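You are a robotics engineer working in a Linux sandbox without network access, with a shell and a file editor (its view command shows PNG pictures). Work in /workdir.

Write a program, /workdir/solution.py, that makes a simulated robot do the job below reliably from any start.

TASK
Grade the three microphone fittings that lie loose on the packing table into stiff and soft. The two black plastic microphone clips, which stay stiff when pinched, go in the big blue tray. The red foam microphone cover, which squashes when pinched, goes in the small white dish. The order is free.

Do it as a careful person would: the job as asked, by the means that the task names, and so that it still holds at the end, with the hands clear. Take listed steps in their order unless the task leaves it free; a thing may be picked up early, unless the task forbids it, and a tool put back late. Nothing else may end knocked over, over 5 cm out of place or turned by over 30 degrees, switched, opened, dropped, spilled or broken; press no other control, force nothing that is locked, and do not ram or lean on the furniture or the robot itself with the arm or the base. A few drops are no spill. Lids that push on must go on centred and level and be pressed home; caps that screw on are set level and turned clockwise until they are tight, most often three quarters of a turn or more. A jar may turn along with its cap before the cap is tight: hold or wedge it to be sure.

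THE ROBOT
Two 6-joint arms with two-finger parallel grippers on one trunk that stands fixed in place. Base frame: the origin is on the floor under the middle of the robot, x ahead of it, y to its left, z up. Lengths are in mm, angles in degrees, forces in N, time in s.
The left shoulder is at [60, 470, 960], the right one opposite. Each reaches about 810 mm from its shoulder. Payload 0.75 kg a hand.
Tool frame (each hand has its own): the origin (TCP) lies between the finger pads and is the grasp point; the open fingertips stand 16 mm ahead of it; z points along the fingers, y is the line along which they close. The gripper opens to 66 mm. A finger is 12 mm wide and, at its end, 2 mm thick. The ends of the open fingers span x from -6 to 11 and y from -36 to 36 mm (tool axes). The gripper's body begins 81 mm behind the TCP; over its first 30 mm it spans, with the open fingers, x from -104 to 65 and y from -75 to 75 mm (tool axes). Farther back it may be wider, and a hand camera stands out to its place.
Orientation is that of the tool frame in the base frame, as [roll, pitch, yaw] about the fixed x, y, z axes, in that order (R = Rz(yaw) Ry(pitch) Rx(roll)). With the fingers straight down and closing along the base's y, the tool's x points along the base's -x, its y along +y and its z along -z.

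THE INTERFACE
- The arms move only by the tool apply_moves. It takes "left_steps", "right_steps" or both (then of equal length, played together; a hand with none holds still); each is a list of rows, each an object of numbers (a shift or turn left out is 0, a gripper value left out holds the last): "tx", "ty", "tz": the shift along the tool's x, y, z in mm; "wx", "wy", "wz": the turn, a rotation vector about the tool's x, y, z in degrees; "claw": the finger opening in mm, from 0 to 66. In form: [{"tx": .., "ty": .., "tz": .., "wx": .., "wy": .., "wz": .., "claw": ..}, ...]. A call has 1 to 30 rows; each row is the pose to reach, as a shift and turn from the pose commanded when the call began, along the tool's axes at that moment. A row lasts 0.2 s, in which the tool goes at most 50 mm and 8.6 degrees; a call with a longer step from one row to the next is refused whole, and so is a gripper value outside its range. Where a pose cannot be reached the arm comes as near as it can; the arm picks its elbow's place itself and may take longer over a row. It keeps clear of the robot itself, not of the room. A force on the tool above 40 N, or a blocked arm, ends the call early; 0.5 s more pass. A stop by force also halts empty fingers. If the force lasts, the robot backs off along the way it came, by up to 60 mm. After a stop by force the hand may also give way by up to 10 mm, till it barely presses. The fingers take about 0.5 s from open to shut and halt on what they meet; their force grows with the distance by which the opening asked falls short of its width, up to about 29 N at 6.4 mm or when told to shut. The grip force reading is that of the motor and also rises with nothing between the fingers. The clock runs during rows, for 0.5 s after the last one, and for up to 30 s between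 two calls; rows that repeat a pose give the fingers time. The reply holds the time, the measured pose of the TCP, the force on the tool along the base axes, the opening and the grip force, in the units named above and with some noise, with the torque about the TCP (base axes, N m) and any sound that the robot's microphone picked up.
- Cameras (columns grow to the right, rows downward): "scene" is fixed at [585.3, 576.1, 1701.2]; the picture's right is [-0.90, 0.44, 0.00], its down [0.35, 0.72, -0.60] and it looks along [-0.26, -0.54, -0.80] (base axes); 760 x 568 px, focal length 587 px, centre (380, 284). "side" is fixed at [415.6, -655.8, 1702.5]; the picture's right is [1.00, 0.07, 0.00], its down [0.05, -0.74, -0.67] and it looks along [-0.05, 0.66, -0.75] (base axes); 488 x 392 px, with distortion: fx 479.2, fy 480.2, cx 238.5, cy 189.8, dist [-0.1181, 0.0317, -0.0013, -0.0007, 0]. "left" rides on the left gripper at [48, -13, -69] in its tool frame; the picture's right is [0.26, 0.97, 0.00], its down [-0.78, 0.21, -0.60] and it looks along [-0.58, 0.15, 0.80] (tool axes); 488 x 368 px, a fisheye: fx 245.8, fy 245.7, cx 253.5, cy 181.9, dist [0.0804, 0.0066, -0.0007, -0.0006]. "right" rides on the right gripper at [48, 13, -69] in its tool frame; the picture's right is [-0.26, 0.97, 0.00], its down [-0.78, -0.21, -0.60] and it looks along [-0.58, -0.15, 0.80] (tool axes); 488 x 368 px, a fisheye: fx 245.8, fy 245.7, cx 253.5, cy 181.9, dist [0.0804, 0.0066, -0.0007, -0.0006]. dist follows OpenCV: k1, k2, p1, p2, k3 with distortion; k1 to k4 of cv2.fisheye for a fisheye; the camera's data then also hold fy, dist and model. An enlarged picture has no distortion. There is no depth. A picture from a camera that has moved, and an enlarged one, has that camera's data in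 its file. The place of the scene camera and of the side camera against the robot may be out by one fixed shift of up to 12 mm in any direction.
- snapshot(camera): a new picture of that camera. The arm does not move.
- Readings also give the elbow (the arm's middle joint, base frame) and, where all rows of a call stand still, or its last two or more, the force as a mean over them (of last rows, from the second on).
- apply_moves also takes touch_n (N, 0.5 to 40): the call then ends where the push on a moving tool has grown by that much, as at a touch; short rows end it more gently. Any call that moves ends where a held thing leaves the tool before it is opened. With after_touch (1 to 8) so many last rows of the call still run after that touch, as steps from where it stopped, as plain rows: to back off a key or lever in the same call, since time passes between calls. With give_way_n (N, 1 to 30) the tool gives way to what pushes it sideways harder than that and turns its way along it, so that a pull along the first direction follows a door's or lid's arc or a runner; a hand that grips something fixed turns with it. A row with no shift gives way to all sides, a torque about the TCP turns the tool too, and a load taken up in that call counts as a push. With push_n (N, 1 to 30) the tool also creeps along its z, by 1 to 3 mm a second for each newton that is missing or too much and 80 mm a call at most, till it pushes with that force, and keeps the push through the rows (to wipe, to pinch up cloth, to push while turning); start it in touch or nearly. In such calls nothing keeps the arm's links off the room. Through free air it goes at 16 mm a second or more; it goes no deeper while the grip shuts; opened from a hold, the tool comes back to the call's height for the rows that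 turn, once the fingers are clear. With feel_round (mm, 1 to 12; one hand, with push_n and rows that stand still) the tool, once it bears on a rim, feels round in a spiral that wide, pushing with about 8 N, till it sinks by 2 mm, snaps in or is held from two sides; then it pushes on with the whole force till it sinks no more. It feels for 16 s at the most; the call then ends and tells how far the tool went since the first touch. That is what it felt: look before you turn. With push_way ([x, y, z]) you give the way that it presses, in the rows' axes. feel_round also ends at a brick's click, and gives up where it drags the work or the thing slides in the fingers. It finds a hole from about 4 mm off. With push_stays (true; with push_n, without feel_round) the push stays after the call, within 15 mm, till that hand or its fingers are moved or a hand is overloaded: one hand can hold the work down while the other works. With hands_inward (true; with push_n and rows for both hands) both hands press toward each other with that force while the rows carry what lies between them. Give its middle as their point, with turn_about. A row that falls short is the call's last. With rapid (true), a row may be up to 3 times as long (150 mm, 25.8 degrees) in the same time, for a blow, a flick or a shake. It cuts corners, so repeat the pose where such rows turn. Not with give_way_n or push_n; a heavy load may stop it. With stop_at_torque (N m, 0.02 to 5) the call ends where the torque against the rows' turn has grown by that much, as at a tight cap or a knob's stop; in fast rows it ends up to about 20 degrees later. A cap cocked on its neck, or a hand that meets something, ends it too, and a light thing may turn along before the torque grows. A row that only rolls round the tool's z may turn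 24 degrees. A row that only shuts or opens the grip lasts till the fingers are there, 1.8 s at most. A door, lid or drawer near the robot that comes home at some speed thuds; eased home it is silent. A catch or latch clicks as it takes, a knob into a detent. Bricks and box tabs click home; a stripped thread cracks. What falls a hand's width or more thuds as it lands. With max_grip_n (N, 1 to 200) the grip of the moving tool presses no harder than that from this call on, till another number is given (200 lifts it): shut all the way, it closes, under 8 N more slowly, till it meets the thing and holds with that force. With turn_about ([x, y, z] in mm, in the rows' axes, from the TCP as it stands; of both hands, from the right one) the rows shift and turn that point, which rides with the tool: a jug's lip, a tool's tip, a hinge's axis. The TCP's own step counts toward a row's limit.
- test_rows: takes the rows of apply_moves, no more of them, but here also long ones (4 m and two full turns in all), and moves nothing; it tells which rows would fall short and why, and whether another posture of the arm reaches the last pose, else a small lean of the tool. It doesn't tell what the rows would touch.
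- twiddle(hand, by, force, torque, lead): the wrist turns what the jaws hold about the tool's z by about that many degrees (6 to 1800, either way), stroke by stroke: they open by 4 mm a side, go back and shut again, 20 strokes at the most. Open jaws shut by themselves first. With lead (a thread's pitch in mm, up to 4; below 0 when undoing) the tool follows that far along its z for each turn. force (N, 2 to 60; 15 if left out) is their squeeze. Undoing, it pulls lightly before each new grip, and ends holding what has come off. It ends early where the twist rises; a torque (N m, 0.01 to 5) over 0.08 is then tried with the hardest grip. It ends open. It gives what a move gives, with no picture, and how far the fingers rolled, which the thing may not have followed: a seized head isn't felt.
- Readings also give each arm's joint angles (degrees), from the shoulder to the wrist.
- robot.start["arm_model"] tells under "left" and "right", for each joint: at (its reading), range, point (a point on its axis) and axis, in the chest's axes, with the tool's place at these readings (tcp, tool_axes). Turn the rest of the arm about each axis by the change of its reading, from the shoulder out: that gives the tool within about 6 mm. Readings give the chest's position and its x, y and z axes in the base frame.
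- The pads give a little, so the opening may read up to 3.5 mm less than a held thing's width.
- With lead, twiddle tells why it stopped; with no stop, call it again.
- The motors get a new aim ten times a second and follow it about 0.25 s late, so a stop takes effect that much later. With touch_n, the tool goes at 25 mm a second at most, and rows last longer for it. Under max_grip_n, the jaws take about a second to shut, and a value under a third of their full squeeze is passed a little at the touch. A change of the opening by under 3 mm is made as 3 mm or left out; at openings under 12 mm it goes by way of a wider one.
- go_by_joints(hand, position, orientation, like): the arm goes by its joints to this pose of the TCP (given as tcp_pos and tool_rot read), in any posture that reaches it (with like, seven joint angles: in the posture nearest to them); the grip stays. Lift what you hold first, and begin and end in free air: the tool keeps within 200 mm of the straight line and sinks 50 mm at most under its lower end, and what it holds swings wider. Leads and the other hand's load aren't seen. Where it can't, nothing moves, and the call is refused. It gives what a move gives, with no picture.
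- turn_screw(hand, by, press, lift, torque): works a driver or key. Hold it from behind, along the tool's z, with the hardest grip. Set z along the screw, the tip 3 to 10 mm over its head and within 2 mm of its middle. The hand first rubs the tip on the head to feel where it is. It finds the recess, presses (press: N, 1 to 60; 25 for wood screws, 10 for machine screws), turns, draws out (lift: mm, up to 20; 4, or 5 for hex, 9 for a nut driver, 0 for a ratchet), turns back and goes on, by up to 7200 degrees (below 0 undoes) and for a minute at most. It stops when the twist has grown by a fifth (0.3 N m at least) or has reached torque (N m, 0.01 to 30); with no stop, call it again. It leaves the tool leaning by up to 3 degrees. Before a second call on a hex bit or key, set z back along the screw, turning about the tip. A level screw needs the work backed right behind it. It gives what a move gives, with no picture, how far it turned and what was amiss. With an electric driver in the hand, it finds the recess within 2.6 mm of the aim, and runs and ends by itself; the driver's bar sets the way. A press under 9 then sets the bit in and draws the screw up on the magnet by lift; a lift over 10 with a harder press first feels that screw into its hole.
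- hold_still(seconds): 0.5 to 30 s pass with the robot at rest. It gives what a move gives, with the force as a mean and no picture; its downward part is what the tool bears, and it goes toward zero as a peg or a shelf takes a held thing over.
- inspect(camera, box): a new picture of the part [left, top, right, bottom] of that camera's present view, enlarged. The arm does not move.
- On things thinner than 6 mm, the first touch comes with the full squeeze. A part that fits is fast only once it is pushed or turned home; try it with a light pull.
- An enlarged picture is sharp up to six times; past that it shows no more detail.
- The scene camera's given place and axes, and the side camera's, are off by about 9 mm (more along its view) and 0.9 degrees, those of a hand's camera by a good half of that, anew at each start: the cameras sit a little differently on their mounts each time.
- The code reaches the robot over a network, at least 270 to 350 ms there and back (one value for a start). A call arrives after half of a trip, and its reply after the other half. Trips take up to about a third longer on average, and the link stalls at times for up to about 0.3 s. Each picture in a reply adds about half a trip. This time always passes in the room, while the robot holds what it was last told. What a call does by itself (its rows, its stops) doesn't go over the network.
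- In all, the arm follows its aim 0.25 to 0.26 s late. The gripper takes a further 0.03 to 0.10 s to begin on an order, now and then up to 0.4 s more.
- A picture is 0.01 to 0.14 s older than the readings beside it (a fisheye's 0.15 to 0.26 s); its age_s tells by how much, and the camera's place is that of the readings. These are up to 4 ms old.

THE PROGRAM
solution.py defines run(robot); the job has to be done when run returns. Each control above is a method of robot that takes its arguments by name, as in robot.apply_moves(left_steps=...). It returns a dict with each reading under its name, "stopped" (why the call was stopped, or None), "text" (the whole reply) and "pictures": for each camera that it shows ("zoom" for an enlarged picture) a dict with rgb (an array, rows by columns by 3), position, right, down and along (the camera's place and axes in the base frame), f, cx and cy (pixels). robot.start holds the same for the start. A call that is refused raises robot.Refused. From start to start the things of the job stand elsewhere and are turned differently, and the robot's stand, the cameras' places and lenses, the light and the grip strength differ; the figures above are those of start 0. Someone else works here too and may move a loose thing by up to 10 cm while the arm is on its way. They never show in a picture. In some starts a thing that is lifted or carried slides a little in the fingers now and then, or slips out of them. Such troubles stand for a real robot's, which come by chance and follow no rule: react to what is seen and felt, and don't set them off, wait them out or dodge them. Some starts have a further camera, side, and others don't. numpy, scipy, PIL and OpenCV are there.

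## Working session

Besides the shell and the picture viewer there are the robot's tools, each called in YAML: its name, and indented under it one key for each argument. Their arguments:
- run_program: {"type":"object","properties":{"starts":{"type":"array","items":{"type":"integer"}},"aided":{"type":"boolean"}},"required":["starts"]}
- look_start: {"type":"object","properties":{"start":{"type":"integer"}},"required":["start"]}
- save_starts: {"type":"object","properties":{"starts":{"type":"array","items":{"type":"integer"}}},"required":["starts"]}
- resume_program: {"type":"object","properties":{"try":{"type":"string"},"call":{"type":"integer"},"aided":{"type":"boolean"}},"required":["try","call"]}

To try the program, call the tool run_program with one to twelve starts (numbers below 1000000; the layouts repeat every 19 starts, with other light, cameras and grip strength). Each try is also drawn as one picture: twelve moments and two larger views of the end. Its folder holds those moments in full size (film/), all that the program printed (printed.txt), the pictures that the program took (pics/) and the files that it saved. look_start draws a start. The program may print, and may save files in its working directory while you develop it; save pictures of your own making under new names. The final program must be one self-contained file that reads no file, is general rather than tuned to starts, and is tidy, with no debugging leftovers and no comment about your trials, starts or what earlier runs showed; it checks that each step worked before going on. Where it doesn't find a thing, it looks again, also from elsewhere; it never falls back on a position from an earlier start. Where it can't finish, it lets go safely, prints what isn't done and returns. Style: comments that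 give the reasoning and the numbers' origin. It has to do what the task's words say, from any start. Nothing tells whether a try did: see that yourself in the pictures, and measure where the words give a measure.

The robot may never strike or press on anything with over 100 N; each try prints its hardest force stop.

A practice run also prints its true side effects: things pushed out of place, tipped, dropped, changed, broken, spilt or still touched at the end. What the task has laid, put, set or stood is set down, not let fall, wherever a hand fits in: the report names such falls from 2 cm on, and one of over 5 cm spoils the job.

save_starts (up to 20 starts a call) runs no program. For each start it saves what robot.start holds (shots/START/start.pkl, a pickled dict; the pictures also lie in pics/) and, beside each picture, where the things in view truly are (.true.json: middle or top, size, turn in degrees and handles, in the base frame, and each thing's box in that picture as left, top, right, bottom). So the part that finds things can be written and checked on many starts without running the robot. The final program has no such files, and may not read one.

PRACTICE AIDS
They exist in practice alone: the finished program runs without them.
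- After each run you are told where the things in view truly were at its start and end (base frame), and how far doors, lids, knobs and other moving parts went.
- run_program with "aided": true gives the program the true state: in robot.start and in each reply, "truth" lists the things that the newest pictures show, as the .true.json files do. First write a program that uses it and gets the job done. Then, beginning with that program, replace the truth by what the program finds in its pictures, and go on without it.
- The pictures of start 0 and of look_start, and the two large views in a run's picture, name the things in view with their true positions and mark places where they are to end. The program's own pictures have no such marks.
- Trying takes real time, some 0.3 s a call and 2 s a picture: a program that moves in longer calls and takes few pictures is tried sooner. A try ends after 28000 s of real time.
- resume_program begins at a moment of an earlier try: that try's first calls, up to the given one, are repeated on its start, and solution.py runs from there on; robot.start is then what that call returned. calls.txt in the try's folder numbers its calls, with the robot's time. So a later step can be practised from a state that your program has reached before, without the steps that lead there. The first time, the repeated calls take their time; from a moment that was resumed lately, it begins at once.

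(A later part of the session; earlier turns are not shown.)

```bash
cd /workdir/dev; cat p1_shapes.py p2_vision.py
```

```text
"""Grade three microphone fittings: the two stiff clips go in the blue tray, the soft foam cover in the white dish.

The fixed cameras tell roughly where things are. The left hand's camera, calibrated on its own fingers and on
the level tray, then measures each thing by laying its known outline on the picture. The left arm does all the
carrying, since the fittings lie on its side; it leans the tool where it would not reach otherwise.
Lengths are in mm, angles in degrees, forces in N. Poses are in the base frame unless a comment says otherwise.
"""
from collections import namedtuple
from contextlib import suppress
from itertools import product

import cv2
import numpy as np
from scipy.ndimage import map_coordinates, maximum_filter
from scipy.optimize import least_squares
from scipy.spatial.transform import Rotation

TABLE = 860.0                       # height of the table top; each look corrects the hand's height against it
FLOOR = 3.0                         # thickness of the tray's and the dish's floor
SHOULDER = np.array([60.0, 470.0, 960.0])   # the left one
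FARTHEST = 740.0                    # from there to a thing, seen from above, with the tool leaning by 45 degrees
UP = np.array([0.0, 0.0, 1.0])
DOWNWARD = np.diag([-1.0, 1.0, -1.0])   # the tool with its fingers straight down, closing along y


# ---------------------------------------------------------------- geometry

Pose = namedtuple("Pose", "tcp axes")


def turn(vector):
    return Rotation.from_rotvec(vector, degrees=True).as_matrix()


def turn_vector(matrix):
    return Rotation.from_matrix(matrix).as_rotvec(degrees=True)


def wrap(angle):
    return (angle + 180) % 360 - 180


def norm(v):
    return np.linalg.norm(v, axis=-1)


def unit(v):
    return v / (norm(v)[..., None] + 1e-9)


def within_reach(points):
    return norm((points - SHOULDER)[..., :2]) < FARTHEST


def box(x, y, z):
    return np.array(list(product(x, y, z)), float)


def barrel(profile, sides=20):
    """Corners of a round body about z, from (radius, z) pairs."""
    angles = np.arange(sides) * 2 * np.pi / sides
    return np.array([[r * np.cos(a), r * np.sin(a), z] for r, z in profile for a in angles])


def box_distance(beyond):
    """Signed distance from a box, given how far the points lie beyond its faces along each axis."""
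    return norm(np.maximum(beyond, 0)) + np.minimum(beyond.max(-1), 0)


# ---------------------------------------------------------------- the things

def redness(rgb):
    return (rgb[..., 0] - rgb[..., 1]) / (rgb[..., 0] + rgb[..., 1] + 20)


def blueness(rgb):
    return (rgb[..., 2] - rgb[..., 0]) / (rgb[..., 2] + rgb[..., 0] + 20)


def yellowness(rgb):
    return (np.minimum(rgb[..., 0], 1.3 * rgb[..., 1]) - rgb[..., 2]) / (rgb[..., 0] + rgb[..., 2] + 20)


def lightness(rgb):
    """Low on black plastic and on the clip's brass ring, which reflect little blue; high on table, tray and foam."""
    return np.maximum(rgb[..., 2], rgb[..., 0] - rgb[..., 1])


def darkness(rgb):
    """The root makes the step from black plastic to a shadow count more than that from shadow to light."""
    return -np.sqrt(lightness(rgb) / 255)


# One way in which a thing can rest: its turn, the yaws that look different, where the pads go (own frame),
# the own axis along which they close (None: any level one) and the width there.
Rest = namedtuple("Rest", "turn yaws hold closing width")
# A kind of thing: convex parts about its middle, the colour measure that rises on it, and its ways to rest.
Kind = namedtuple("Kind", "name parts colour rests")

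# All sizes are measured in enlarged pictures of the things.
# A clip is a U of three plates, a hinge block and a round stem; its y runs from the U to the stem.
CLIP = Kind("clip", [box((13.8, 17), (-30, -7), (-19, 19)), box((-17, -13.8), (-30, -7), (-19, 19)),
                     box((-13, 13), (-8.4, -4.5), (-20, 20)), box((-6, 6), (-4.5, 8.7), (-6.7, 6.7)),
                     barrel([(10.9, 8.7), (10.9, 30)], 12)[:, [0, 2, 1]]], darkness,
            [Rest(turn([-15.2, 0, 0]), range(0, 360, 10), (0, -16, 7), (1, 0, 0), 34),       # on the U's edge
             Rest(turn([-9.2, 0, 0]) @ turn([0, 90, 0]), range(0, 360, 10), (-6, -10, 0), (0, 0, 1), 39),  # on a plate
             Rest(turn([90, 0, 0]), range(0, 180, 10), (0, 17, 0), None, 22),                # stem up
             Rest(turn([-90, 0, 0]), range(0, 180, 10), (0, -15, 0), (1, 0, 0), 34)])        # stem down
RING = (0.0, 28.0, 0.0)             # middle of the brass ring at the stem's end
# The cover is a barrel, 65 wide and 70 long, with its opening at +z.
FOAM = Kind("foam cover", [barrel([(18.2, -35), (26, -27), (29.5, -19), (31.8, -11), (32.5, -4), (32.2, 5),
                                   (31, 15), (28.3, 25), (24.6, 35)])], redness,
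            [Rest(np.eye(3), [0], (0, 0, 21), None, 60),                                     # standing
             Rest(turn([0, 90, 0]), range(0, 360, 15), (-17, 0, 0), (0, 1, 0), 58)])         # lying
TRAY = Kind("blue tray", [box((-140, 140), (-110, 110), (-25, 25))], blueness,
            [Rest(np.eye(3), range(0, 180, 5), None, None, None)])
DISH = Kind("white dish", [box((-65, 65), (-50, 50), (-7, 7))], darkness,
            [Rest(np.eye(3), np.arange(0, 180, 2.5), None, None, None)])
DISH_MOUTH = box((-62, 62), (-47, 47), (6.9, 7))    # from above, the shaded inner walls end here at the bright rim
WALL = 3.0                          # thickness of the tray's and the dish's walls


class Thing:
    """A thing that rests on the table at (x, y), turned by yaw. Its score tells how well it fitted a picture."""

    def __init__(self, kind, rest, x, y, yaw, score=0.0):
        self.kind, self.rest, self.yaw, self.score = kind, rest, yaw, score
        self.corners = np.vstack(kind.parts)
        self.axes = turn(yaw * UP) @ rest.turn
        self.middle = np.array([x, y, TABLE - (self.corners @ self.axes[2]).min()])

    def moved(self, dx, dy, dyaw=0.0, score=0.0):
        return Thing(self.kind, self.rest, self.middle[0] + dx, self.middle[1] + dy, self.yaw + dyaw, score)

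    def to_base(self, points):
        return np.asarray(points, float) @ self.axes.T + self.middle

    def to_own(self, points):
        return (points - self.middle) @ self.axes

    def parts(self):
        return [self.to_base(part) for part in self.kind.parts]

    def points(self):
        return self.to_base(self.corners)

    def apart(self, other):
        return norm((self.middle - other.middle)[:2])

    def inside_by(self, points):
        """For a tray or dish: how far the points lie inside its walls, seen from above."""
        return -box_distance((np.abs(self.to_own(points)) - self.corners.max(0) + WALL)[..., :2])

    def wall_distance(self, points):
        """For a tray or dish: how far the points are from its walls."""
        across = np.abs(self.inside_by(points) + WALL / 2) - WALL / 2
        return box_distance(np.stack([across, points[..., 2] - self.points()[:, 2].max()], -1))

    def distance(self, points):
        """How far the points are from the solid box or cylinder round this thing."""
        own, half = np.abs(self.to_own(points)), self.corners.max(0)
        if self.kind is FOAM:
            own, half = np.stack([norm(own[..., :2]), own[..., 2]], -1), half[1:]
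        return box_distance(own - half)


# ---------------------------------------------------------------- the gripper (tool frame)

PAD = np.array([2.5, 0.0, 10.0])    # middle of the patch near the fingertips that does the holding
FULL_GAP = 66.0


def finger_pair(gap, sections):
    """Corners of both fingers, from cross-sections (z, x span, y span beyond half the gap)."""
    finger = np.vstack([box(x, np.add(y, gap / 2), [z]) for z, x, y in sections])
    return [finger, finger * [1, -1, 1]]


def finger_tips(gap):
    """The last 40 mm of the fingers are clean wedges, measured in the hand camera's pictures."""
    return finger_pair(gap, [(16.6, (-2.4, 7.4), (0.1, 1.6)), (-24, (-17, 15.8), (4.1, 19.1))])


def finger_parts(gap):
    """The whole fingers, measured in side views: wedge, shank, and the bulge on the hand camera's side."""
    return (finger_tips(gap)
            + finger_pair(gap, [(-24, (-17, 16), (4, 19)), (-38, (-23, 19), (5, 26)), (-55, (-29, 19), (5, 27)),
                                (-80, (-22, 20), (5, 27))])
            + finger_pair(gap, [(-33, (0, 16), (4, 25)), (-41, (0, 26), (4, 27)), (-50, (0, 29), (4, 27)),
                                (-58, (0, 26), (4, 27)), (-80, (0, 21), (4, 27))]))


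# Points on the gripper's body that can meet something: the rail, the hand camera and the box opposite.
BODY = np.vstack([box((-20, 20), np.linspace(-76, 76, 9), [-72]), box((42, 58), (-26, -13, 0), [-69]),
                  box([66], (-26, -13, 0), [-80]), box((-105, -80), (-26, 0, 26), [-96])])


def finger_points(gap):
    """And those on the fingers: along the wedges' edges, and the shanks' corners."""
    edges = [np.linspace(part[:4], part[4:], 7).reshape(-1, 3) for part in finger_tips(gap)]
    return np.vstack(edges + [part[part[:, 2] > -60] for part in finger_parts(gap)[2:]])


# ---------------------------------------------------------------- cameras

# The true hand is some millimetres and up to 6 degrees off its reading. Its error is kept as three numbers: how
# much higher it is, and its tilt about x and y. The rest needs no estimate, as things are measured from the hand.
# A fitting's size in the picture tells the height; only the large tray tells the tilt.
DOUBT_BY_FITTING = (5.0, 0.1, 0.1)
DOUBT_BY_TRAY = (5.0, 2.0, 2.0)


def corrected(pose, error):
    return Pose(pose.tcp + error[0] * UP, turn([*error[1:], 0]) @ pose.axes)


class View:
    """A picture with the place and axes (right, down, along as columns) of its camera."""

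    def __init__(self, picture):
        self.rgb = picture["rgb"].astype(np.float32)
        self.eye = np.array(picture["position"], float)
        self.axes = Rotation.from_matrix(np.c_[picture["right"], picture["down"], picture["along"]]).as_matrix()
        self.focal = np.array([picture["f"], picture.get("fy", picture["f"])])
        self.centre = np.array([picture["cx"], picture["cy"]]) - 0.5    # array indices count from a pixel's middle
        self.fisheye = picture.get("model") == "fisheye"
        self.dist = picture.get("dist")
        self.clear = np.ones(self.rgb.shape[:2], np.float32)            # 1 where the picture shows the room

    def project(self, points):
        x, y, z = np.moveaxis((points - self.eye) @ self.axes, -1, 0)
        if self.fisheye:
            radius = np.hypot(x, y) + 1e-9
            angle = np.minimum(np.arctan2(radius, z), 1.7)              # the lens model folds back farther out
            scale = angle * np.polyval([*self.dist[::-1], 1], angle ** 2) / radius
            x, y = x * scale, y * scale
        else:
            x, y = x / np.maximum(z, 1), y / np.maximum(z, 1)
            if self.dist is not None:
                k1, k2, p1, p2, k3 = self.dist
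                r2 = np.minimum(x * x + y * y, 1)
                gain = np.polyval([k3, k2, k1, 1], r2)
                x, y = (x * gain + 2 * p1 * x * y + p2 * (r2 + 2 * x * x),
                        y * gain + 2 * p2 * x * y + p1 * (r2 + 2 * y * y))
        return np.stack([x, y], -1) * self.focal + self.centre

    def shows(self, thing):
        """The share of a thing's outline that lies in the clear part of the picture."""
        return float(sample(self.clear, self.project(outline(thing.parts(), self.eye, 5)[0])).mean())

    def slant(self, thing):
        """How far from straight above the thing is seen."""
        return np.degrees(np.arccos(unit(self.eye - thing.middle)[2]))

    def hide(self, parts, margin):
        """Mark what these convex parts cover, and margin pixels round it, as not clear."""
        covered = np.zeros(self.clear.shape, np.uint8)
        for part in parts:
            cv2.fillPoly(covered, [np.round(self.project(outline([part], self.eye, 3)[0])).astype(np.int32)], 1)
        self.clear[cv2.dilate(covered, disc(margin)) > 0] = 0


class HandView(View):
    """A picture of the left hand's camera, placed by the tool's reading, the mount and the hand's error."""

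    # Where the camera is said to sit in the tool frame; the given camera data are the tool's reading times this.
    SAID_EYE = np.array([47.5, -12.7, -68.4])
    SAID_AXES = Rotation.from_matrix([[0.2559, -0.7757, -0.5769], [0.9667, 0.2053, 0.1528],
                                      [0.0, -0.5968, 0.8024]]).as_matrix()
    LENS_CIRCLE = 285               # px; the picture's corners beyond it are black

    def __init__(self, picture, mount):
        """mount: the camera's true shift and turn from where it is said to sit. It starts in the tool frame."""
        super().__init__(picture)
        axes = self.axes @ self.SAID_AXES.T
        self.reading = Pose(self.eye - axes @ self.SAID_EYE, axes)
        rows, columns = np.indices(self.clear.shape)
        self.clear[np.hypot(columns - self.centre[0], rows - self.centre[1]) > self.LENS_CIRCLE] = 0
        self.mount = mount
        self.in_tool_frame()

    def place(self, tcp, axes):
        self.eye = tcp + axes @ (self.SAID_EYE + self.mount[:3])
        self.axes = axes @ turn(self.mount[3:]) @ self.SAID_AXES

    def in_tool_frame(self):
        self.place(np.zeros(3), np.eye(3))

    def in_base_frame(self, error):
        self.place(*corrected(self.reading, error))


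def disc(radius):
    return cv2.getStructuringElement(cv2.MORPH_ELLIPSE, (2 * int(radius) + 1,) * 2)


def sample(image, pixels, outside=0.0):
    return map_coordinates(image, [pixels[..., 1], pixels[..., 0]], order=1, cval=outside)


def ramp(value, low, high):
    return np.clip((value - low) / (high - low), 0, 1)


# ---------------------------------------------------------------- finding things

class Sheet:
    """A view laid out on a level plane, so that a thing has about its true size wherever it is."""

    def __init__(self, view, height, step, near=None):
        """It spans the table as far as the left arm reaches, or 20 cm round where a thing was."""
        self.view, self.height, self.step = view, height, step
        self.low, high = ((240, -420), (780, 600)) if near is None else near.middle[:2] + [[-200], [200]]
        x, y = np.meshgrid(*[np.arange(a, b, step) for a, b in zip(self.low, high)])
        self.points = np.stack([x, y, np.full_like(x, height)], -1)
        pixels = view.project(self.points).astype(np.float32)
        self.rgb = cv2.remap(view.rgb, pixels, None, cv2.INTER_LINEAR, borderMode=cv2.BORDER_REPLICATE)
        self.clear = cv2.remap(view.clear, pixels, None, cv2.INTER_LINEAR)
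        # 1 within a ring's radius of brass, which reads 0.3 and more in yellowness; the table reads under 0.18.
        self.brass = cv2.dilate(cv2.blur(ramp(yellowness(self.rgb), 0.2, 0.3), (2, 2)), disc(11 / step))

    def to_base(self, cell):
        return self.low + self.step * np.asarray(cell, float)

    def to_cells(self, points):
        """Where the lines of sight through these points cross the sheet."""
        eye = self.view.eye
        crossing = eye + (points - eye) * (self.height - eye[2]) / (points[..., 2:] - eye[2])
        return (crossing[..., :2] - self.low) / self.step

    def evidence(self, kind):
        """+1 where the colour is that of the kind, -1 where it is not, 0 where nothing is seen.

        Foam reads 0.5 and more in redness, the tray 0.25 (in a glint) and more in blueness, the table under
        0.15 in both. A clip is under 0.4 as light as the ground round it, even in the gripper's shadow; that
        ground is what is left when all dark patches narrower than 60 mm are filled in.
        """
        red, blue = redness(self.rgb), blueness(self.rgb)
        if kind is CLIP:
            light = cv2.convertScaleAbs(lightness(self.rgb))
            ground = cv2.morphologyEx(light, cv2.MORPH_CLOSE, disc(30 / self.step))
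            like = ramp(light / (ground + 1.0), 0.62, 0.38) * ramp(np.maximum(red, blue), 0.4, 0.26)
        else:
            like = ramp(red, 0.22, 0.38) if kind is FOAM else ramp(blue, 0.1, 0.22)
        return ((2 * like - 1) * self.clear).astype(np.float32)

    def match(self, evidence, thing, reach, band):
        """Slide the thing's silhouette by up to reach; it scores 1 if it is all its colour and a band round it none."""
        outlines = [cv2.convexHull(self.to_cells(part).astype(np.float32))[:, 0] for part in thing.parts()]
        border, slide = int(band / self.step) + 1, int(reach / self.step)
        corner = np.floor(np.vstack(outlines).min(0)).astype(int) - border
        size = np.ceil(np.vstack(outlines).max(0)).astype(int) + border + 1 - corner
        inside = np.zeros(size[::-1], np.uint8)
        for polygon in outlines:
            cv2.fillConvexPoly(inside, np.round((polygon - corner) * 16).astype(np.int32), 255, cv2.LINE_AA, 4)
        inside = (inside > 200).astype(np.uint8)
        around = cv2.dilate(inside, disc(border - 1)) - inside
        weights = (inside / inside.sum() - around / around.sum()).astype(np.float32) / 2
        shift = np.c_[np.eye(2), slide - corner]
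        patch = cv2.warpAffine(evidence, shift, tuple(size + 2 * slide), flags=cv2.INTER_NEAREST)
        scores = cv2.matchTemplate(patch, weights, cv2.TM_CCORR)
        if thing.kind is CLIP:      # its shadow can be as dark as it is; the ring then tells where the stem lies
            shift[:, 2] = slide - self.to_cells(thing.to_base(RING))
            scores += 0.25 * cv2.warpAffine(self.brass, shift, scores.shape)
        _, score, _, cell = cv2.minMaxLoc(scores)
        return thing.moved(*(np.array(cell) - slide) * self.step, score=score)


def find_fittings(view, kind, error=None, expected=()):
    """Things of this kind in the view, the best first; error is the hand's, for a hand view.

    Each blob of the right colour and size is tried with the silhouette of every rest and yaw. The likeliest few,
    and the expected things as they last lay, are then laid on the picture's edges. The score is the mean of both fits.
    """
    size = np.vstack(kind.parts).max(0).mean()      # about the radius of the blob it makes
    sheet = Sheet(view, TABLE + size, 1.25)
    evidence = sheet.evidence(kind)
    blobs = (cv2.GaussianBlur(evidence, (0, 0), 0.5 * size / sheet.step)
             - cv2.GaussianBlur(evidence, (0, 0), 1.3 * size / sheet.step))
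    peaks = np.argwhere((blobs == maximum_filter(blobs, int(2 * size / sheet.step))) & (blobs > 0.25))
    likely = [sheet.match(evidence, thing, 15, 5) for thing in expected if view.shows(thing) > 0.5]
    for row, column in sorted(peaks, key=lambda cell: -blobs[tuple(cell)])[:8]:
        x, y = sheet.to_base((column, row))
        tries = [sheet.match(evidence, Thing(kind, rest, x, y, yaw), 20, 5) for rest in kind.rests for yaw in rest.yaws]
        likely += distinct(tries, lambda a, b: a.rest is b.rest and abs(wrap(a.yaw - b.yaw)) < 60)[:5]
    found = []
    for thing in likely:
        if thing.score > 0.45:
            fitted, _ = measure(view, thing, error, DOUBT_BY_FITTING)
            unusual = 0.1 * (thing.rest is not kind.rests[0])       # a shadow in a clip's U can mimic another rest
            found.append(fitted.moved(0, 0, score=(thing.score + fitted.score) / 2 - unusual))
    return distinct([thing for thing in found if thing.score > 0.5],     # one thing on each line of sight
                    lambda a, b: norm(np.cross(a.middle - b.middle, unit(b.middle - view.eye))) < 1.2 * size)


def distinct(things, alike):
    """The things, best first, without those that are like a better one."""
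    kept = []
    for thing in sorted(things, key=lambda thing: -thing.score):
        if not any(alike(thing, other) for other in kept):
            kept.append(thing)
    return kept


def find_tray(view, near=None):
    """The tray: the largest blue patch, or the best match within 13 cm and 20 degrees of where it was."""
    sheet = Sheet(view, TABLE + 25, 4.0)
    evidence = sheet.evidence(TRAY)
    if near is None:
        _, _, _, cell = cv2.minMaxLoc(cv2.GaussianBlur(evidence, (0, 0), 60 / sheet.step))
        guesses = [Thing(TRAY, TRAY.rests[0], *sheet.to_base(cell), yaw) for yaw in TRAY.rests[0].yaws]
    else:
        guesses = [near.moved(0, 0, yaw) for yaw in range(-20, 21, 4)]
    tray = max((sheet.match(evidence, guess, 130, 16) for guess in guesses), key=lambda thing: thing.score)
    return tray if tray.score > 0.3 else None


def find_dish(view, near=None, credit=0.0):
    """The dish: a bright, plain floor inside a rim that shows as a bright line on all four sides.

    Its colour is no help, as the table can be just as white in strong light. What foam or fingers hide of it
    does not count, up to half of each side; the rest is given the credit, where a clear line scores 1.
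    """
    sheet = Sheet(view, TABLE + 14, 1.5, near)
    light = cv2.GaussianBlur(sheet.rgb.min(-1), (0, 0), 0.6)
    light /= np.percentile(light, 75) + 1                   # the bare table, which fills most of the sheet
    seen = cv2.erode(sheet.clear * within_reach(sheet.points) * (redness(sheet.rgb) < 0.25), disc(2))
    pale = cv2.erode(ramp(light, 0.35, 0.6), disc(1)) * seen
    long, short = (np.vstack(DISH.parts).max(0)[:2] - WALL / 2) / sheet.step
    span = int(np.hypot(*light.shape))
    best = None
    for yaw in DISH.rests[0].yaws:
        spin = cv2.getRotationMatrix2D((light.shape[1] / 2, light.shape[0] / 2), yaw, 1)
        spin[:, 2] += (span - np.array(light.shape[::-1])) / 2
        image, counts, usable = (cv2.warpAffine(layer, spin, (span, span)) for layer in (light, seen, pale))

        def mean(layer, size):
            share = cv2.blur(counts, size)
            return (cv2.blur(layer, size) + credit * np.maximum(0.5 - share, 0)) / np.maximum(share, 0.5)

        sides, lines = [], 0
        for axis, offset, length in ((1, long, short), (0, short, long)):
            ridge = 2 * image - np.roll(image, 2, axis) - np.roll(image, -2, axis)
            line = ramp(ridge, 0.02, 0.2) * usable
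            along = mean(line, (2, int(1.8 * length)) if axis else (int(1.8 * length), 2))
            sides += [np.roll(along, int(round(way * offset)), axis) for way in (-1, 1)]
            lines = lines + line
        floor = mean(usable * (1 - np.minimum(3 * lines, 1)), (int(1.7 * long), int(1.6 * short)))
        _, score, _, cell = cv2.minMaxLoc(np.sqrt(np.sqrt(np.abs(np.prod(sides, axis=0)))) * floor)
        if best is None or score > best.score:
            x, y = sheet.to_base(cv2.invertAffineTransform(spin) @ [cell[0] - 0.5, cell[1] - 0.5, 1])
            best = Thing(DISH, DISH.rests[0], x, y, yaw, score=score)
    return best if best.score > 0.2 else None


# ---------------------------------------------------------------- measuring things

def outline(parts, eye, spacing):
    """Points along the silhouette of some convex parts as seen from eye, and its direction at each."""
    ahead = np.vstack(parts).mean(0) - eye
    across = unit(np.cross(ahead, [0.3, 0.5, 0.8]))
    frame = np.c_[across, np.cross(unit(ahead), across), ahead / norm(ahead) ** 2]

    def flat(points):               # in mm at the parts' distance
        seen = (points - eye) @ frame
        return seen[:, :2] / seen[:, 2:]

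    hulls = [part[cv2.convexHull(flat(part).astype(np.float32), returnPoints=False)[:, 0]] for part in parts]
    points, directions = [], []
    for hull in hulls:
        edges = np.roll(hull, -1, 0) - hull
        counts = np.maximum(1, np.round(norm(edges) / spacing)).astype(int)
        edge = np.repeat(np.arange(len(hull)), counts)
        on = hull[edge] + edges[edge] * np.concatenate([(np.arange(n) + 0.5) / n for n in counts])[:, None]
        free = np.ones(len(on), bool)
        for other in hulls:
            if other is not hull:   # drop what lies within another part, or within 0.7 mm of it
                corners = flat(other)
                sides, reach = unit(np.roll(corners, -1, 0) - corners), flat(on)[:, None] - corners
                free &= (sides[:, 0] * reach[..., 1] - sides[:, 1] * reach[..., 0]).min(1) < -0.7
        points.append(on[free])
        directions.append(unit(edges[edge][free]))
    return np.vstack(points), np.vstack(directions)


def pixels_and_normals(view, points, directions):
    pixels = view.project(points)
    tangents = unit(view.project(points + 0.1 * directions) - pixels)
    return pixels, np.c_[tangents[:, 1], -tangents[:, 0]]       # the normals point outward


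def find_edges(view, colour, points, directions, reach):
    """Search up to reach pixels across an outline for where the colour measure drops outward.

    Gives the pixels found, the normals, which points are in clear view, and which of those have an edge.
    """
    pixels, normals = pixels_and_normals(view, points, directions)
    offsets = np.arange(-reach - 1.5, reach + 1.6, 0.5)
    profile = sample(colour, pixels[:, None] + normals[:, None] * offsets[:, None], np.nan)
    drops, offsets = np.nan_to_num(profile[:, :-6] - profile[:, 6:]), offsets[3:-3]     # over 3 px, the blur
    best = np.argmax(drops * (1 - 0.3 * (offsets / reach) ** 2), 1)
    drop = drops[np.arange(len(best)), best]
    weights = np.maximum(drops - 0.6 * drop[:, None], 0) * (np.abs(offsets - offsets[best][:, None]) <= 3)
    found = pixels + normals * ((weights * offsets).sum(1) / (weights.sum(1) + 1e-9))[:, None]
    visible = (sample(view.clear, pixels) > 0.9) & (sample(view.clear, found) > 0.9)
    return found, normals, visible, visible & (drop > 0.09)


def fit_outline(view, parts, colour, spacing, arrange, spread, reaches):
    """Find the parameters, each within about its spread of 0, that lay a body's outline on its edges.

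    arrange(parameters) places the view and gives the body's axes and middle. The search narrows through reaches.
    Returns the parameters and the share of the visible outline that ends within 1.5 px of an edge.
    """
    scaled = np.zeros(len(spread))
    for reach in reaches:
        axes, middle = arrange(scaled * spread)
        points, directions = outline(parts, (view.eye - middle) @ axes, spacing)
        found, normals, visible, good = find_edges(view, colour, points @ axes.T + middle, directions @ axes.T, reach)

        def misses(scaled):
            axes, middle = arrange(scaled * spread)
            return ((view.project(points @ axes.T + middle) - found) * normals).sum(1)[good]

        def residuals(scaled):      # a Cauchy loss lets wrong edges (shadows, neighbours) fade out
            width, miss = max(1.0, reach / 4), misses(scaled)
            return np.r_[0.5 * np.sign(miss) * np.sqrt(np.log1p((miss / width) ** 2)), scaled]

        scaled = least_squares(residuals, scaled, method="lm", max_nfev=12 * len(spread)).x
    return scaled * spread, (np.abs(misses(scaled)) < 1.5).sum() / max(visible.sum(), 1)


def measure(view, thing, error=None, doubt=None):
    """Refine where a thing stands; for a hand view also the hand's error, each part within about its doubt.

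    Returns the thing, with its score now the share of its visible outline that fits, and the error.
    """
    def arrange(values):
        if error is not None:
            view.in_base_frame(error + values[3:])
        return turn(values[2] * UP) @ thing.axes, thing.middle + [*values[:2], 0]

    spread = np.r_[15.0, 15.0, 15.0, [] if error is None else doubt]
    parts = [DISH_MOUTH] if thing.kind is DISH else thing.kind.parts
    large = thing.kind is TRAY or thing.kind is DISH
    spacing, reaches = (4.0, (24, 16, 10, 6, 4, 3)) if large else (1.5, (9, 7, 5, 3, 3))
    values, share = fit_outline(view, parts, thing.kind.colour(view.rgb), spacing, arrange, spread, reaches)
    arrange(np.zeros(len(spread)))
    return thing.moved(*values[:3], score=share), None if error is None else error + values[3:]


def calibrate_mount(pictures):
    """The hand camera's true shift and turn on its mount, from the open fingers' outline; None if they don't fit.

    The fingers stay put in the picture while the table moves, so the brightest of several pictures shows them clean.
    The mount is off by up to about 10 mm and half a degree, enough to miss a fitting.
    """
    view = HandView({**pictures[0], "rgb": np.max([picture["rgb"] for picture in pictures], axis=0)}, np.zeros(6))
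    dark, tips = darkness(view.rgb), finger_tips(FULL_GAP)
    points, directions = outline(tips, view.eye, 1.5)
    points, directions = points[points[:, 2] > -18], directions[points[:, 2] > -18]
    _, normals = pixels_and_normals(view, points, directions)
    shifts = box(*[np.arange(-16, 17, 2)] * 3)
    pixels = view.project(points - shifts[:, None])
    contrast = (sample(dark, pixels - 3 * normals) - sample(dark, pixels + 3 * normals)).mean(1)
    rough = np.r_[shifts[contrast.argmax()], 0, 0, 0]

    def arrange(values):
        view.mount = rough + values
        view.in_tool_frame()
        return np.eye(3), np.zeros(3)

    arrange(np.zeros(6))
    view.hide(finger_parts(FULL_GAP)[2:], 8)        # where the wedges join the shanks there is no edge
    values, share = fit_outline(view, tips, dark, 0.7, arrange, np.repeat([4.0, 0.4], 3), (6, 4, 3))
    return rough + values if share > 0.7 else None
```

```bash
cd /workdir/dev; cat p3_arm.py p4_plan.py
```

```text
# ---------------------------------------------------------------- the arms

WRIST = 200.0                       # from the TCP back to the wrist's centre, by the arm model
# The wrist can be 606 from the shoulder. But the straighter the elbow, the larger the force that its friction
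# reads as: from about 580 on that can pass 40 N and stop a move. So the arm goes so far only to take or leave a thing.
REACH, EASY_REACH = 590.0, 572.0
TWIST_LIMIT = 130.0                 # the wrist rolls by 175 either way, and leaning sideways uses up some of it
LEAN_LIMIT = 70.0                   # from upright; beyond it the wrist would hang as low as the things on the table
FULL_SQUEEZE = 200                  # lifts the limit on the grip, which then gives its 29 N
BRISK, CARRYING, SLOW = 35.0, 20.0, 8.0     # mm in a row of 0.2 s


class Mishap(Exception):
    """A step did not work out; the job takes stock and goes on from there."""


class ForceStop(Mishap):
    """The robot ended a move, as its force reading passed the limit."""


def azimuth(point):
    return np.degrees(np.arctan2(point[1] - SHOULDER[1], point[0] - SHOULDER[0]))


def leaned(axes, point, angle):
    """The tool at a point, turned so that its fingers point that much farther away from the shoulder."""
    return turn(angle * unit(np.cross(point - SHOULDER, UP))) @ axes


def leans_too_far(axes):
    return -axes[2, 2] < np.cos(np.radians(LEAN_LIMIT))


def upright(point, twist=0.0):
    """Fingers straight down; without twist the wrist's roll is in its middle and the camera faces outward."""
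    return turn((azimuth(point) + twist) * UP) @ DOWNWARD


def backed(pose, distance):
    return Pose(pose.tcp - distance * pose.axes[:, 2], pose.axes)


def raised(pose, height):
    return Pose(np.r_[pose.tcp[:2], max(pose.tcp[2], height)], pose.axes)


def angle_between(axes, other):
    return norm(turn_vector(axes @ other.T))


def difference(pose, other):
    """Millimetres or degrees, whichever is more: a degree moves the gripper's near parts by about a millimetre."""
    return max(norm(pose.tcp - other.tcp), angle_between(pose.axes, other.axes))


def to_numbers(pose):
    """TCP, lean and spin. Between two such sets the wrist never rolls through its stop."""
    fingers = pose.axes[:, 2]
    lean = unit(np.cross(fingers, UP)) * np.degrees(np.arccos(np.clip(-fingers[2], -1, 1)))
    twist = turn_vector(turn(-lean) @ pose.axes @ upright(pose.tcp).T)[2]
    return np.r_[pose.tcp, lean[:2], azimuth(pose.tcp) + twist]


def from_numbers(numbers):
    return Pose(numbers[:3], turn([*numbers[3:5], 0]) @ turn(numbers[5] * UP) @ DOWNWARD)


class Arm:
    """Moves a hand between true poses, which are its readings corrected by the error that the camera has found."""

    def __init__(self, robot, side):
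        self.robot, self.side, self.reply = robot, side, robot.start
        self.error = np.zeros(3)

    def reading(self):
        angles = self.reply[self.side + "_tool_rot"]
        return Pose(np.array(self.reply[self.side + "_tcp_pos"], float),
                    Rotation.from_euler("xyz", angles, degrees=True).as_matrix())

    def pose(self):
        return corrected(self.reading(), self.error)

    def gap(self):
        return self.reply[self.side + "_finger_gap"]

    def stretch(self, pose):
        """How far the wrist is from the shoulder at this pose."""
        return norm(backed(corrected(pose, -self.error), WRIST).tcp - SHOULDER)

    def lean_needed(self, pose):
        for lean in range(61):
            axes = leaned(pose.axes, pose.tcp, lean)
            if self.stretch(Pose(pose.tcp, axes)) <= EASY_REACH or leans_too_far(axes):
                break
        return lean

    def in_reach(self, pose):
        return Pose(pose.tcp, leaned(pose.axes, pose.tcp, self.lean_needed(pose)))

    def play(self, rows, **options):
        try:
            self.reply = self.robot.apply_moves(**{self.side + "_steps": rows}, **options)
        except self.robot.Refused as refusal:
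            raise Mishap(f"a move was refused: {refusal}") from refusal
        self.check_reply()

    def check_reply(self):
        reason = self.reply["stopped"]
        if reason:
            raise (ForceStop if "force" in reason else Mishap)(f"the {self.side} hand was {reason}")

    def open(self, gap, force=FULL_SQUEEZE):
        for _ in range(3):
            with suppress(ForceStop):       # the arm stands still, so that was friction; but it halts the fingers
                self.play([{"claw": float(gap)}] * 2, max_grip_n=force)
                return

    def shut(self, force):
        self.open(0, force)

    def glide(self, goal, step):
        """Command the change from the present reading to the goal, along a straight line."""
        start, end = to_numbers(self.reading()), to_numbers(corrected(goal, -self.error))
        change = np.abs(end - start)
        count = max(norm(change[:3]) / step, (norm(change[3:5]) + change[5]) / 7)     # a row may turn by 8.6
        path = [from_numbers(numbers) for numbers in np.linspace(start, end, int(count) + 2)]
        for first in range(0, len(path) - 1, 20):       # 20 rows keep a call's turn under half a circle
            origin = path[first]
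            changes = [np.r_[(pose.tcp - origin.tcp) @ origin.axes, turn_vector(origin.axes.T @ pose.axes)]
                       for pose in path[first + 1:first + 21]]
            self.play([dict(zip(("tx", "ty", "tz", "wx", "wy", "wz"), row.tolist())) for row in changes])

    def go(self, goal, step, within, tries=6):
        """Go to a pose. Friction leaves the hand up to 3 cm short where a joint reverses, so the rest is made up."""
        for _ in range(tries):
            way = goal.tcp - self.pose().tcp
            try:
                self.glide(goal, step)
            except ForceStop:       # on the way straight up there is nothing to run into, so that was friction
                if way[2] < norm(way[:2]):
                    raise
            if norm(self.pose().tcp - goal.tcp) < within:
                return True
        return False

    def rise(self, height, step, within):
        """Go straight up. On a slanted way the shoulder's friction would let the hand drag along low at first."""
        if self.pose().tcp[2] < height - within:
            self.go(self.in_reach(raised(self.pose(), height)), step, within)


# ---------------------------------------------------------------- planning

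PLAY = 8.0                          # on each side between a thing and the fingers that come to take it
LET_GO = 5.0                        # and between it and the fingers that have let it go
ROOM = 12.0                         # wished for between the gripper or its load and anything else
TIP_ROOM = 4.0                      # between the fingertips and what a thing rests on

# square: the tool's axes without roll. As the pads shut they square a thing up, so it rides in the hand as it lay
# in these axes; load and middle are its corners and middle then, in the tool frame.
Grasp = namedtuple("Grasp", "thing pose gap release_gap square load middle")
Release = namedtuple("Release", "pose thing")


def crowding(distances):
    """The cost of coming close to something, from the distances of a set of points; endless if they touch."""
    room = np.minimum(distances.min(-1), ROOM)
    return np.where(room > 0, 0.4 * (ROOM - room) ** 2, np.inf)


def strain(stretch):
    """The cost of a straight elbow. A degree of lean gains 3 mm, so pitch is cheaper than this; roll and tilt not."""
    return np.where(stretch <= REACH, 0.2 * np.maximum(stretch - EASY_REACH, 0), np.inf)


def plan_grasp(arm, thing, obstacles, lean):
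    """The best way to take a thing, or None. With the tool pitched by lean it can be set down level.

    The costs are in degrees of roll, which tips the thing as the fingers shut and is used only to reach far ones.
    """
    hold = thing.to_base(thing.rest.hold)
    gap, release_gap = (min(thing.rest.width + 2 * play, FULL_GAP) for play in (PLAY, LET_GO))
    if thing.rest.closing is None:
        twists = np.arange(-90, 91, 15)
    else:
        x, y, _ = thing.axes @ thing.rest.closing
        twists = wrap(np.degrees(np.arctan2(y, x)) - azimuth(hold) + np.array([-90, 90]))
    hand, present = np.vstack([finger_points(gap), BODY]), arm.pose().axes
    best, least = None, np.inf
    for twist, pitch, roll in product(twists[np.abs(twists) < TWIST_LIMIT], range(-20, 45, 4), range(-30, 31, 3)):
        square = upright(hold, twist) @ turn([0, -pitch, 0])
        axes = square @ turn([roll, 0, 0])
        points = hold + (hand - PAD) @ axes.T
        rise = max(0, TABLE + TIP_ROOM - points[:, 2].min())
        pose = Pose(hold - axes @ PAD + rise * UP, axes)
        cost = (abs(roll) + 0.3 * abs(pitch - lean) + 2 * rise + 0.03 * abs(twist) + strain(arm.stretch(pose))
                + 0.05 * angle_between(axes, present))       # a plan is not changed for a trifle
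        if cost < least:
            cost += sum(crowding(other.distance(points + rise * UP)) for other in obstacles)
        if cost < least:
            held = (np.vstack([thing.points(), thing.middle]) - hold) @ square + (hold - pose.tcp) @ axes
            best, least = Grasp(thing, pose, gap, release_gap, square, held[:-1], held[-1]), cost
    return best


def plan_release(arm, grasp, home, obstacles):
    """The best way to set the held thing on the floor of its home, or None. The costs are in degrees of its tilt.

    Only the fingers go inside. At a far tray the leaning hand's camera comes down near the rim; where the hand
    would not fit otherwise, it lets go up to 12 mm over the floor.
    """
    spots = home.to_base(box(*[np.linspace(-half, half, 61) for half in home.corners.max(0)[:2]], [0]))
    corner, fingers = near_part(home), finger_points(grasp.release_gap)
    spin_now = to_numbers(Pose(grasp.pose.tcp, grasp.square))[5]
    best, least = None, np.inf
    for height, tilt, twist in product((0, 6, 12), sorted(range(-20, 61, 4), key=abs), range(-120, 121, 15)):
        spin = azimuth(corner) + twist - spin_now
        axes = leaned(turn(spin * UP) @ grasp.square, corner, tilt)
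        load, hand, body = grasp.load @ axes.T, fingers @ axes.T, BODY @ axes.T
        cost = abs(tilt) + 3 * height + 0.03 * abs(twist)
        if cost >= least or hand[:, 2].min() < load[:, 2].min() or leans_too_far(axes):
            continue
        tcps = spots - axes @ grasp.middle
        tcps[:, 2] = TABLE + FLOOR + height - load[:, 2].min()
        costs = cost + strain(arm.stretch(Pose(tcps, axes))) + 0.02 * norm((spots - corner)[:, :2])
        checks = [(1, home.inside_by, load), (1, home.distance, body), (1, home.wall_distance, hand)]
        checks += [(0.4, other.distance, np.vstack([load, hand, body])) for other in obstacles]     # a nudge at worst
        for weight, distance, points in checks:
            tcps, costs = tcps[costs < least], costs[costs < least]
            costs += weight * crowding(distance(tcps[:, None] + points))
        if len(costs) and costs.min() < least:
            tcp, least = tcps[costs.argmin()], costs.min()
            shift = tcp + axes @ grasp.middle - grasp.thing.middle
            best = Release(Pose(tcp, axes), grasp.thing.moved(*shift[:2], spin))
    return best


def near_part(home):
    """Where things go in a tray or dish: the point nearest to the shoulder that is 65 mm from its outsides."""
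    limit = np.maximum(home.corners.max(0) - 65, 0)
    return home.to_base(np.clip(home.to_own(SHOULDER), -limit, limit))


def vantage(arm, point, distance):
    """A pose from which the camera sees a point, as nearly from above as the arm's reach allows.

    The fingers hide what lies over 25 degrees ahead of the tool's axis and the picture ends 6 behind it,
    so the point is put at 13. A point far out of reach is brought closer.
    """
    outward = (point - SHOULDER) * [1, 1, 0]
    point = point - unit(outward) * max(0, norm(outward) - FARTHEST - 50)
    for lean in range(-6, 50, 2):
        axes = leaned(upright(point), point, lean)
        sight = axes @ turn([0, -13, 0])[:, 2]
        pose = Pose(point - distance * sight - axes @ HandView.SAID_EYE, axes)
        if arm.stretch(pose) <= EASY_REACH:
            break
    return pose
```

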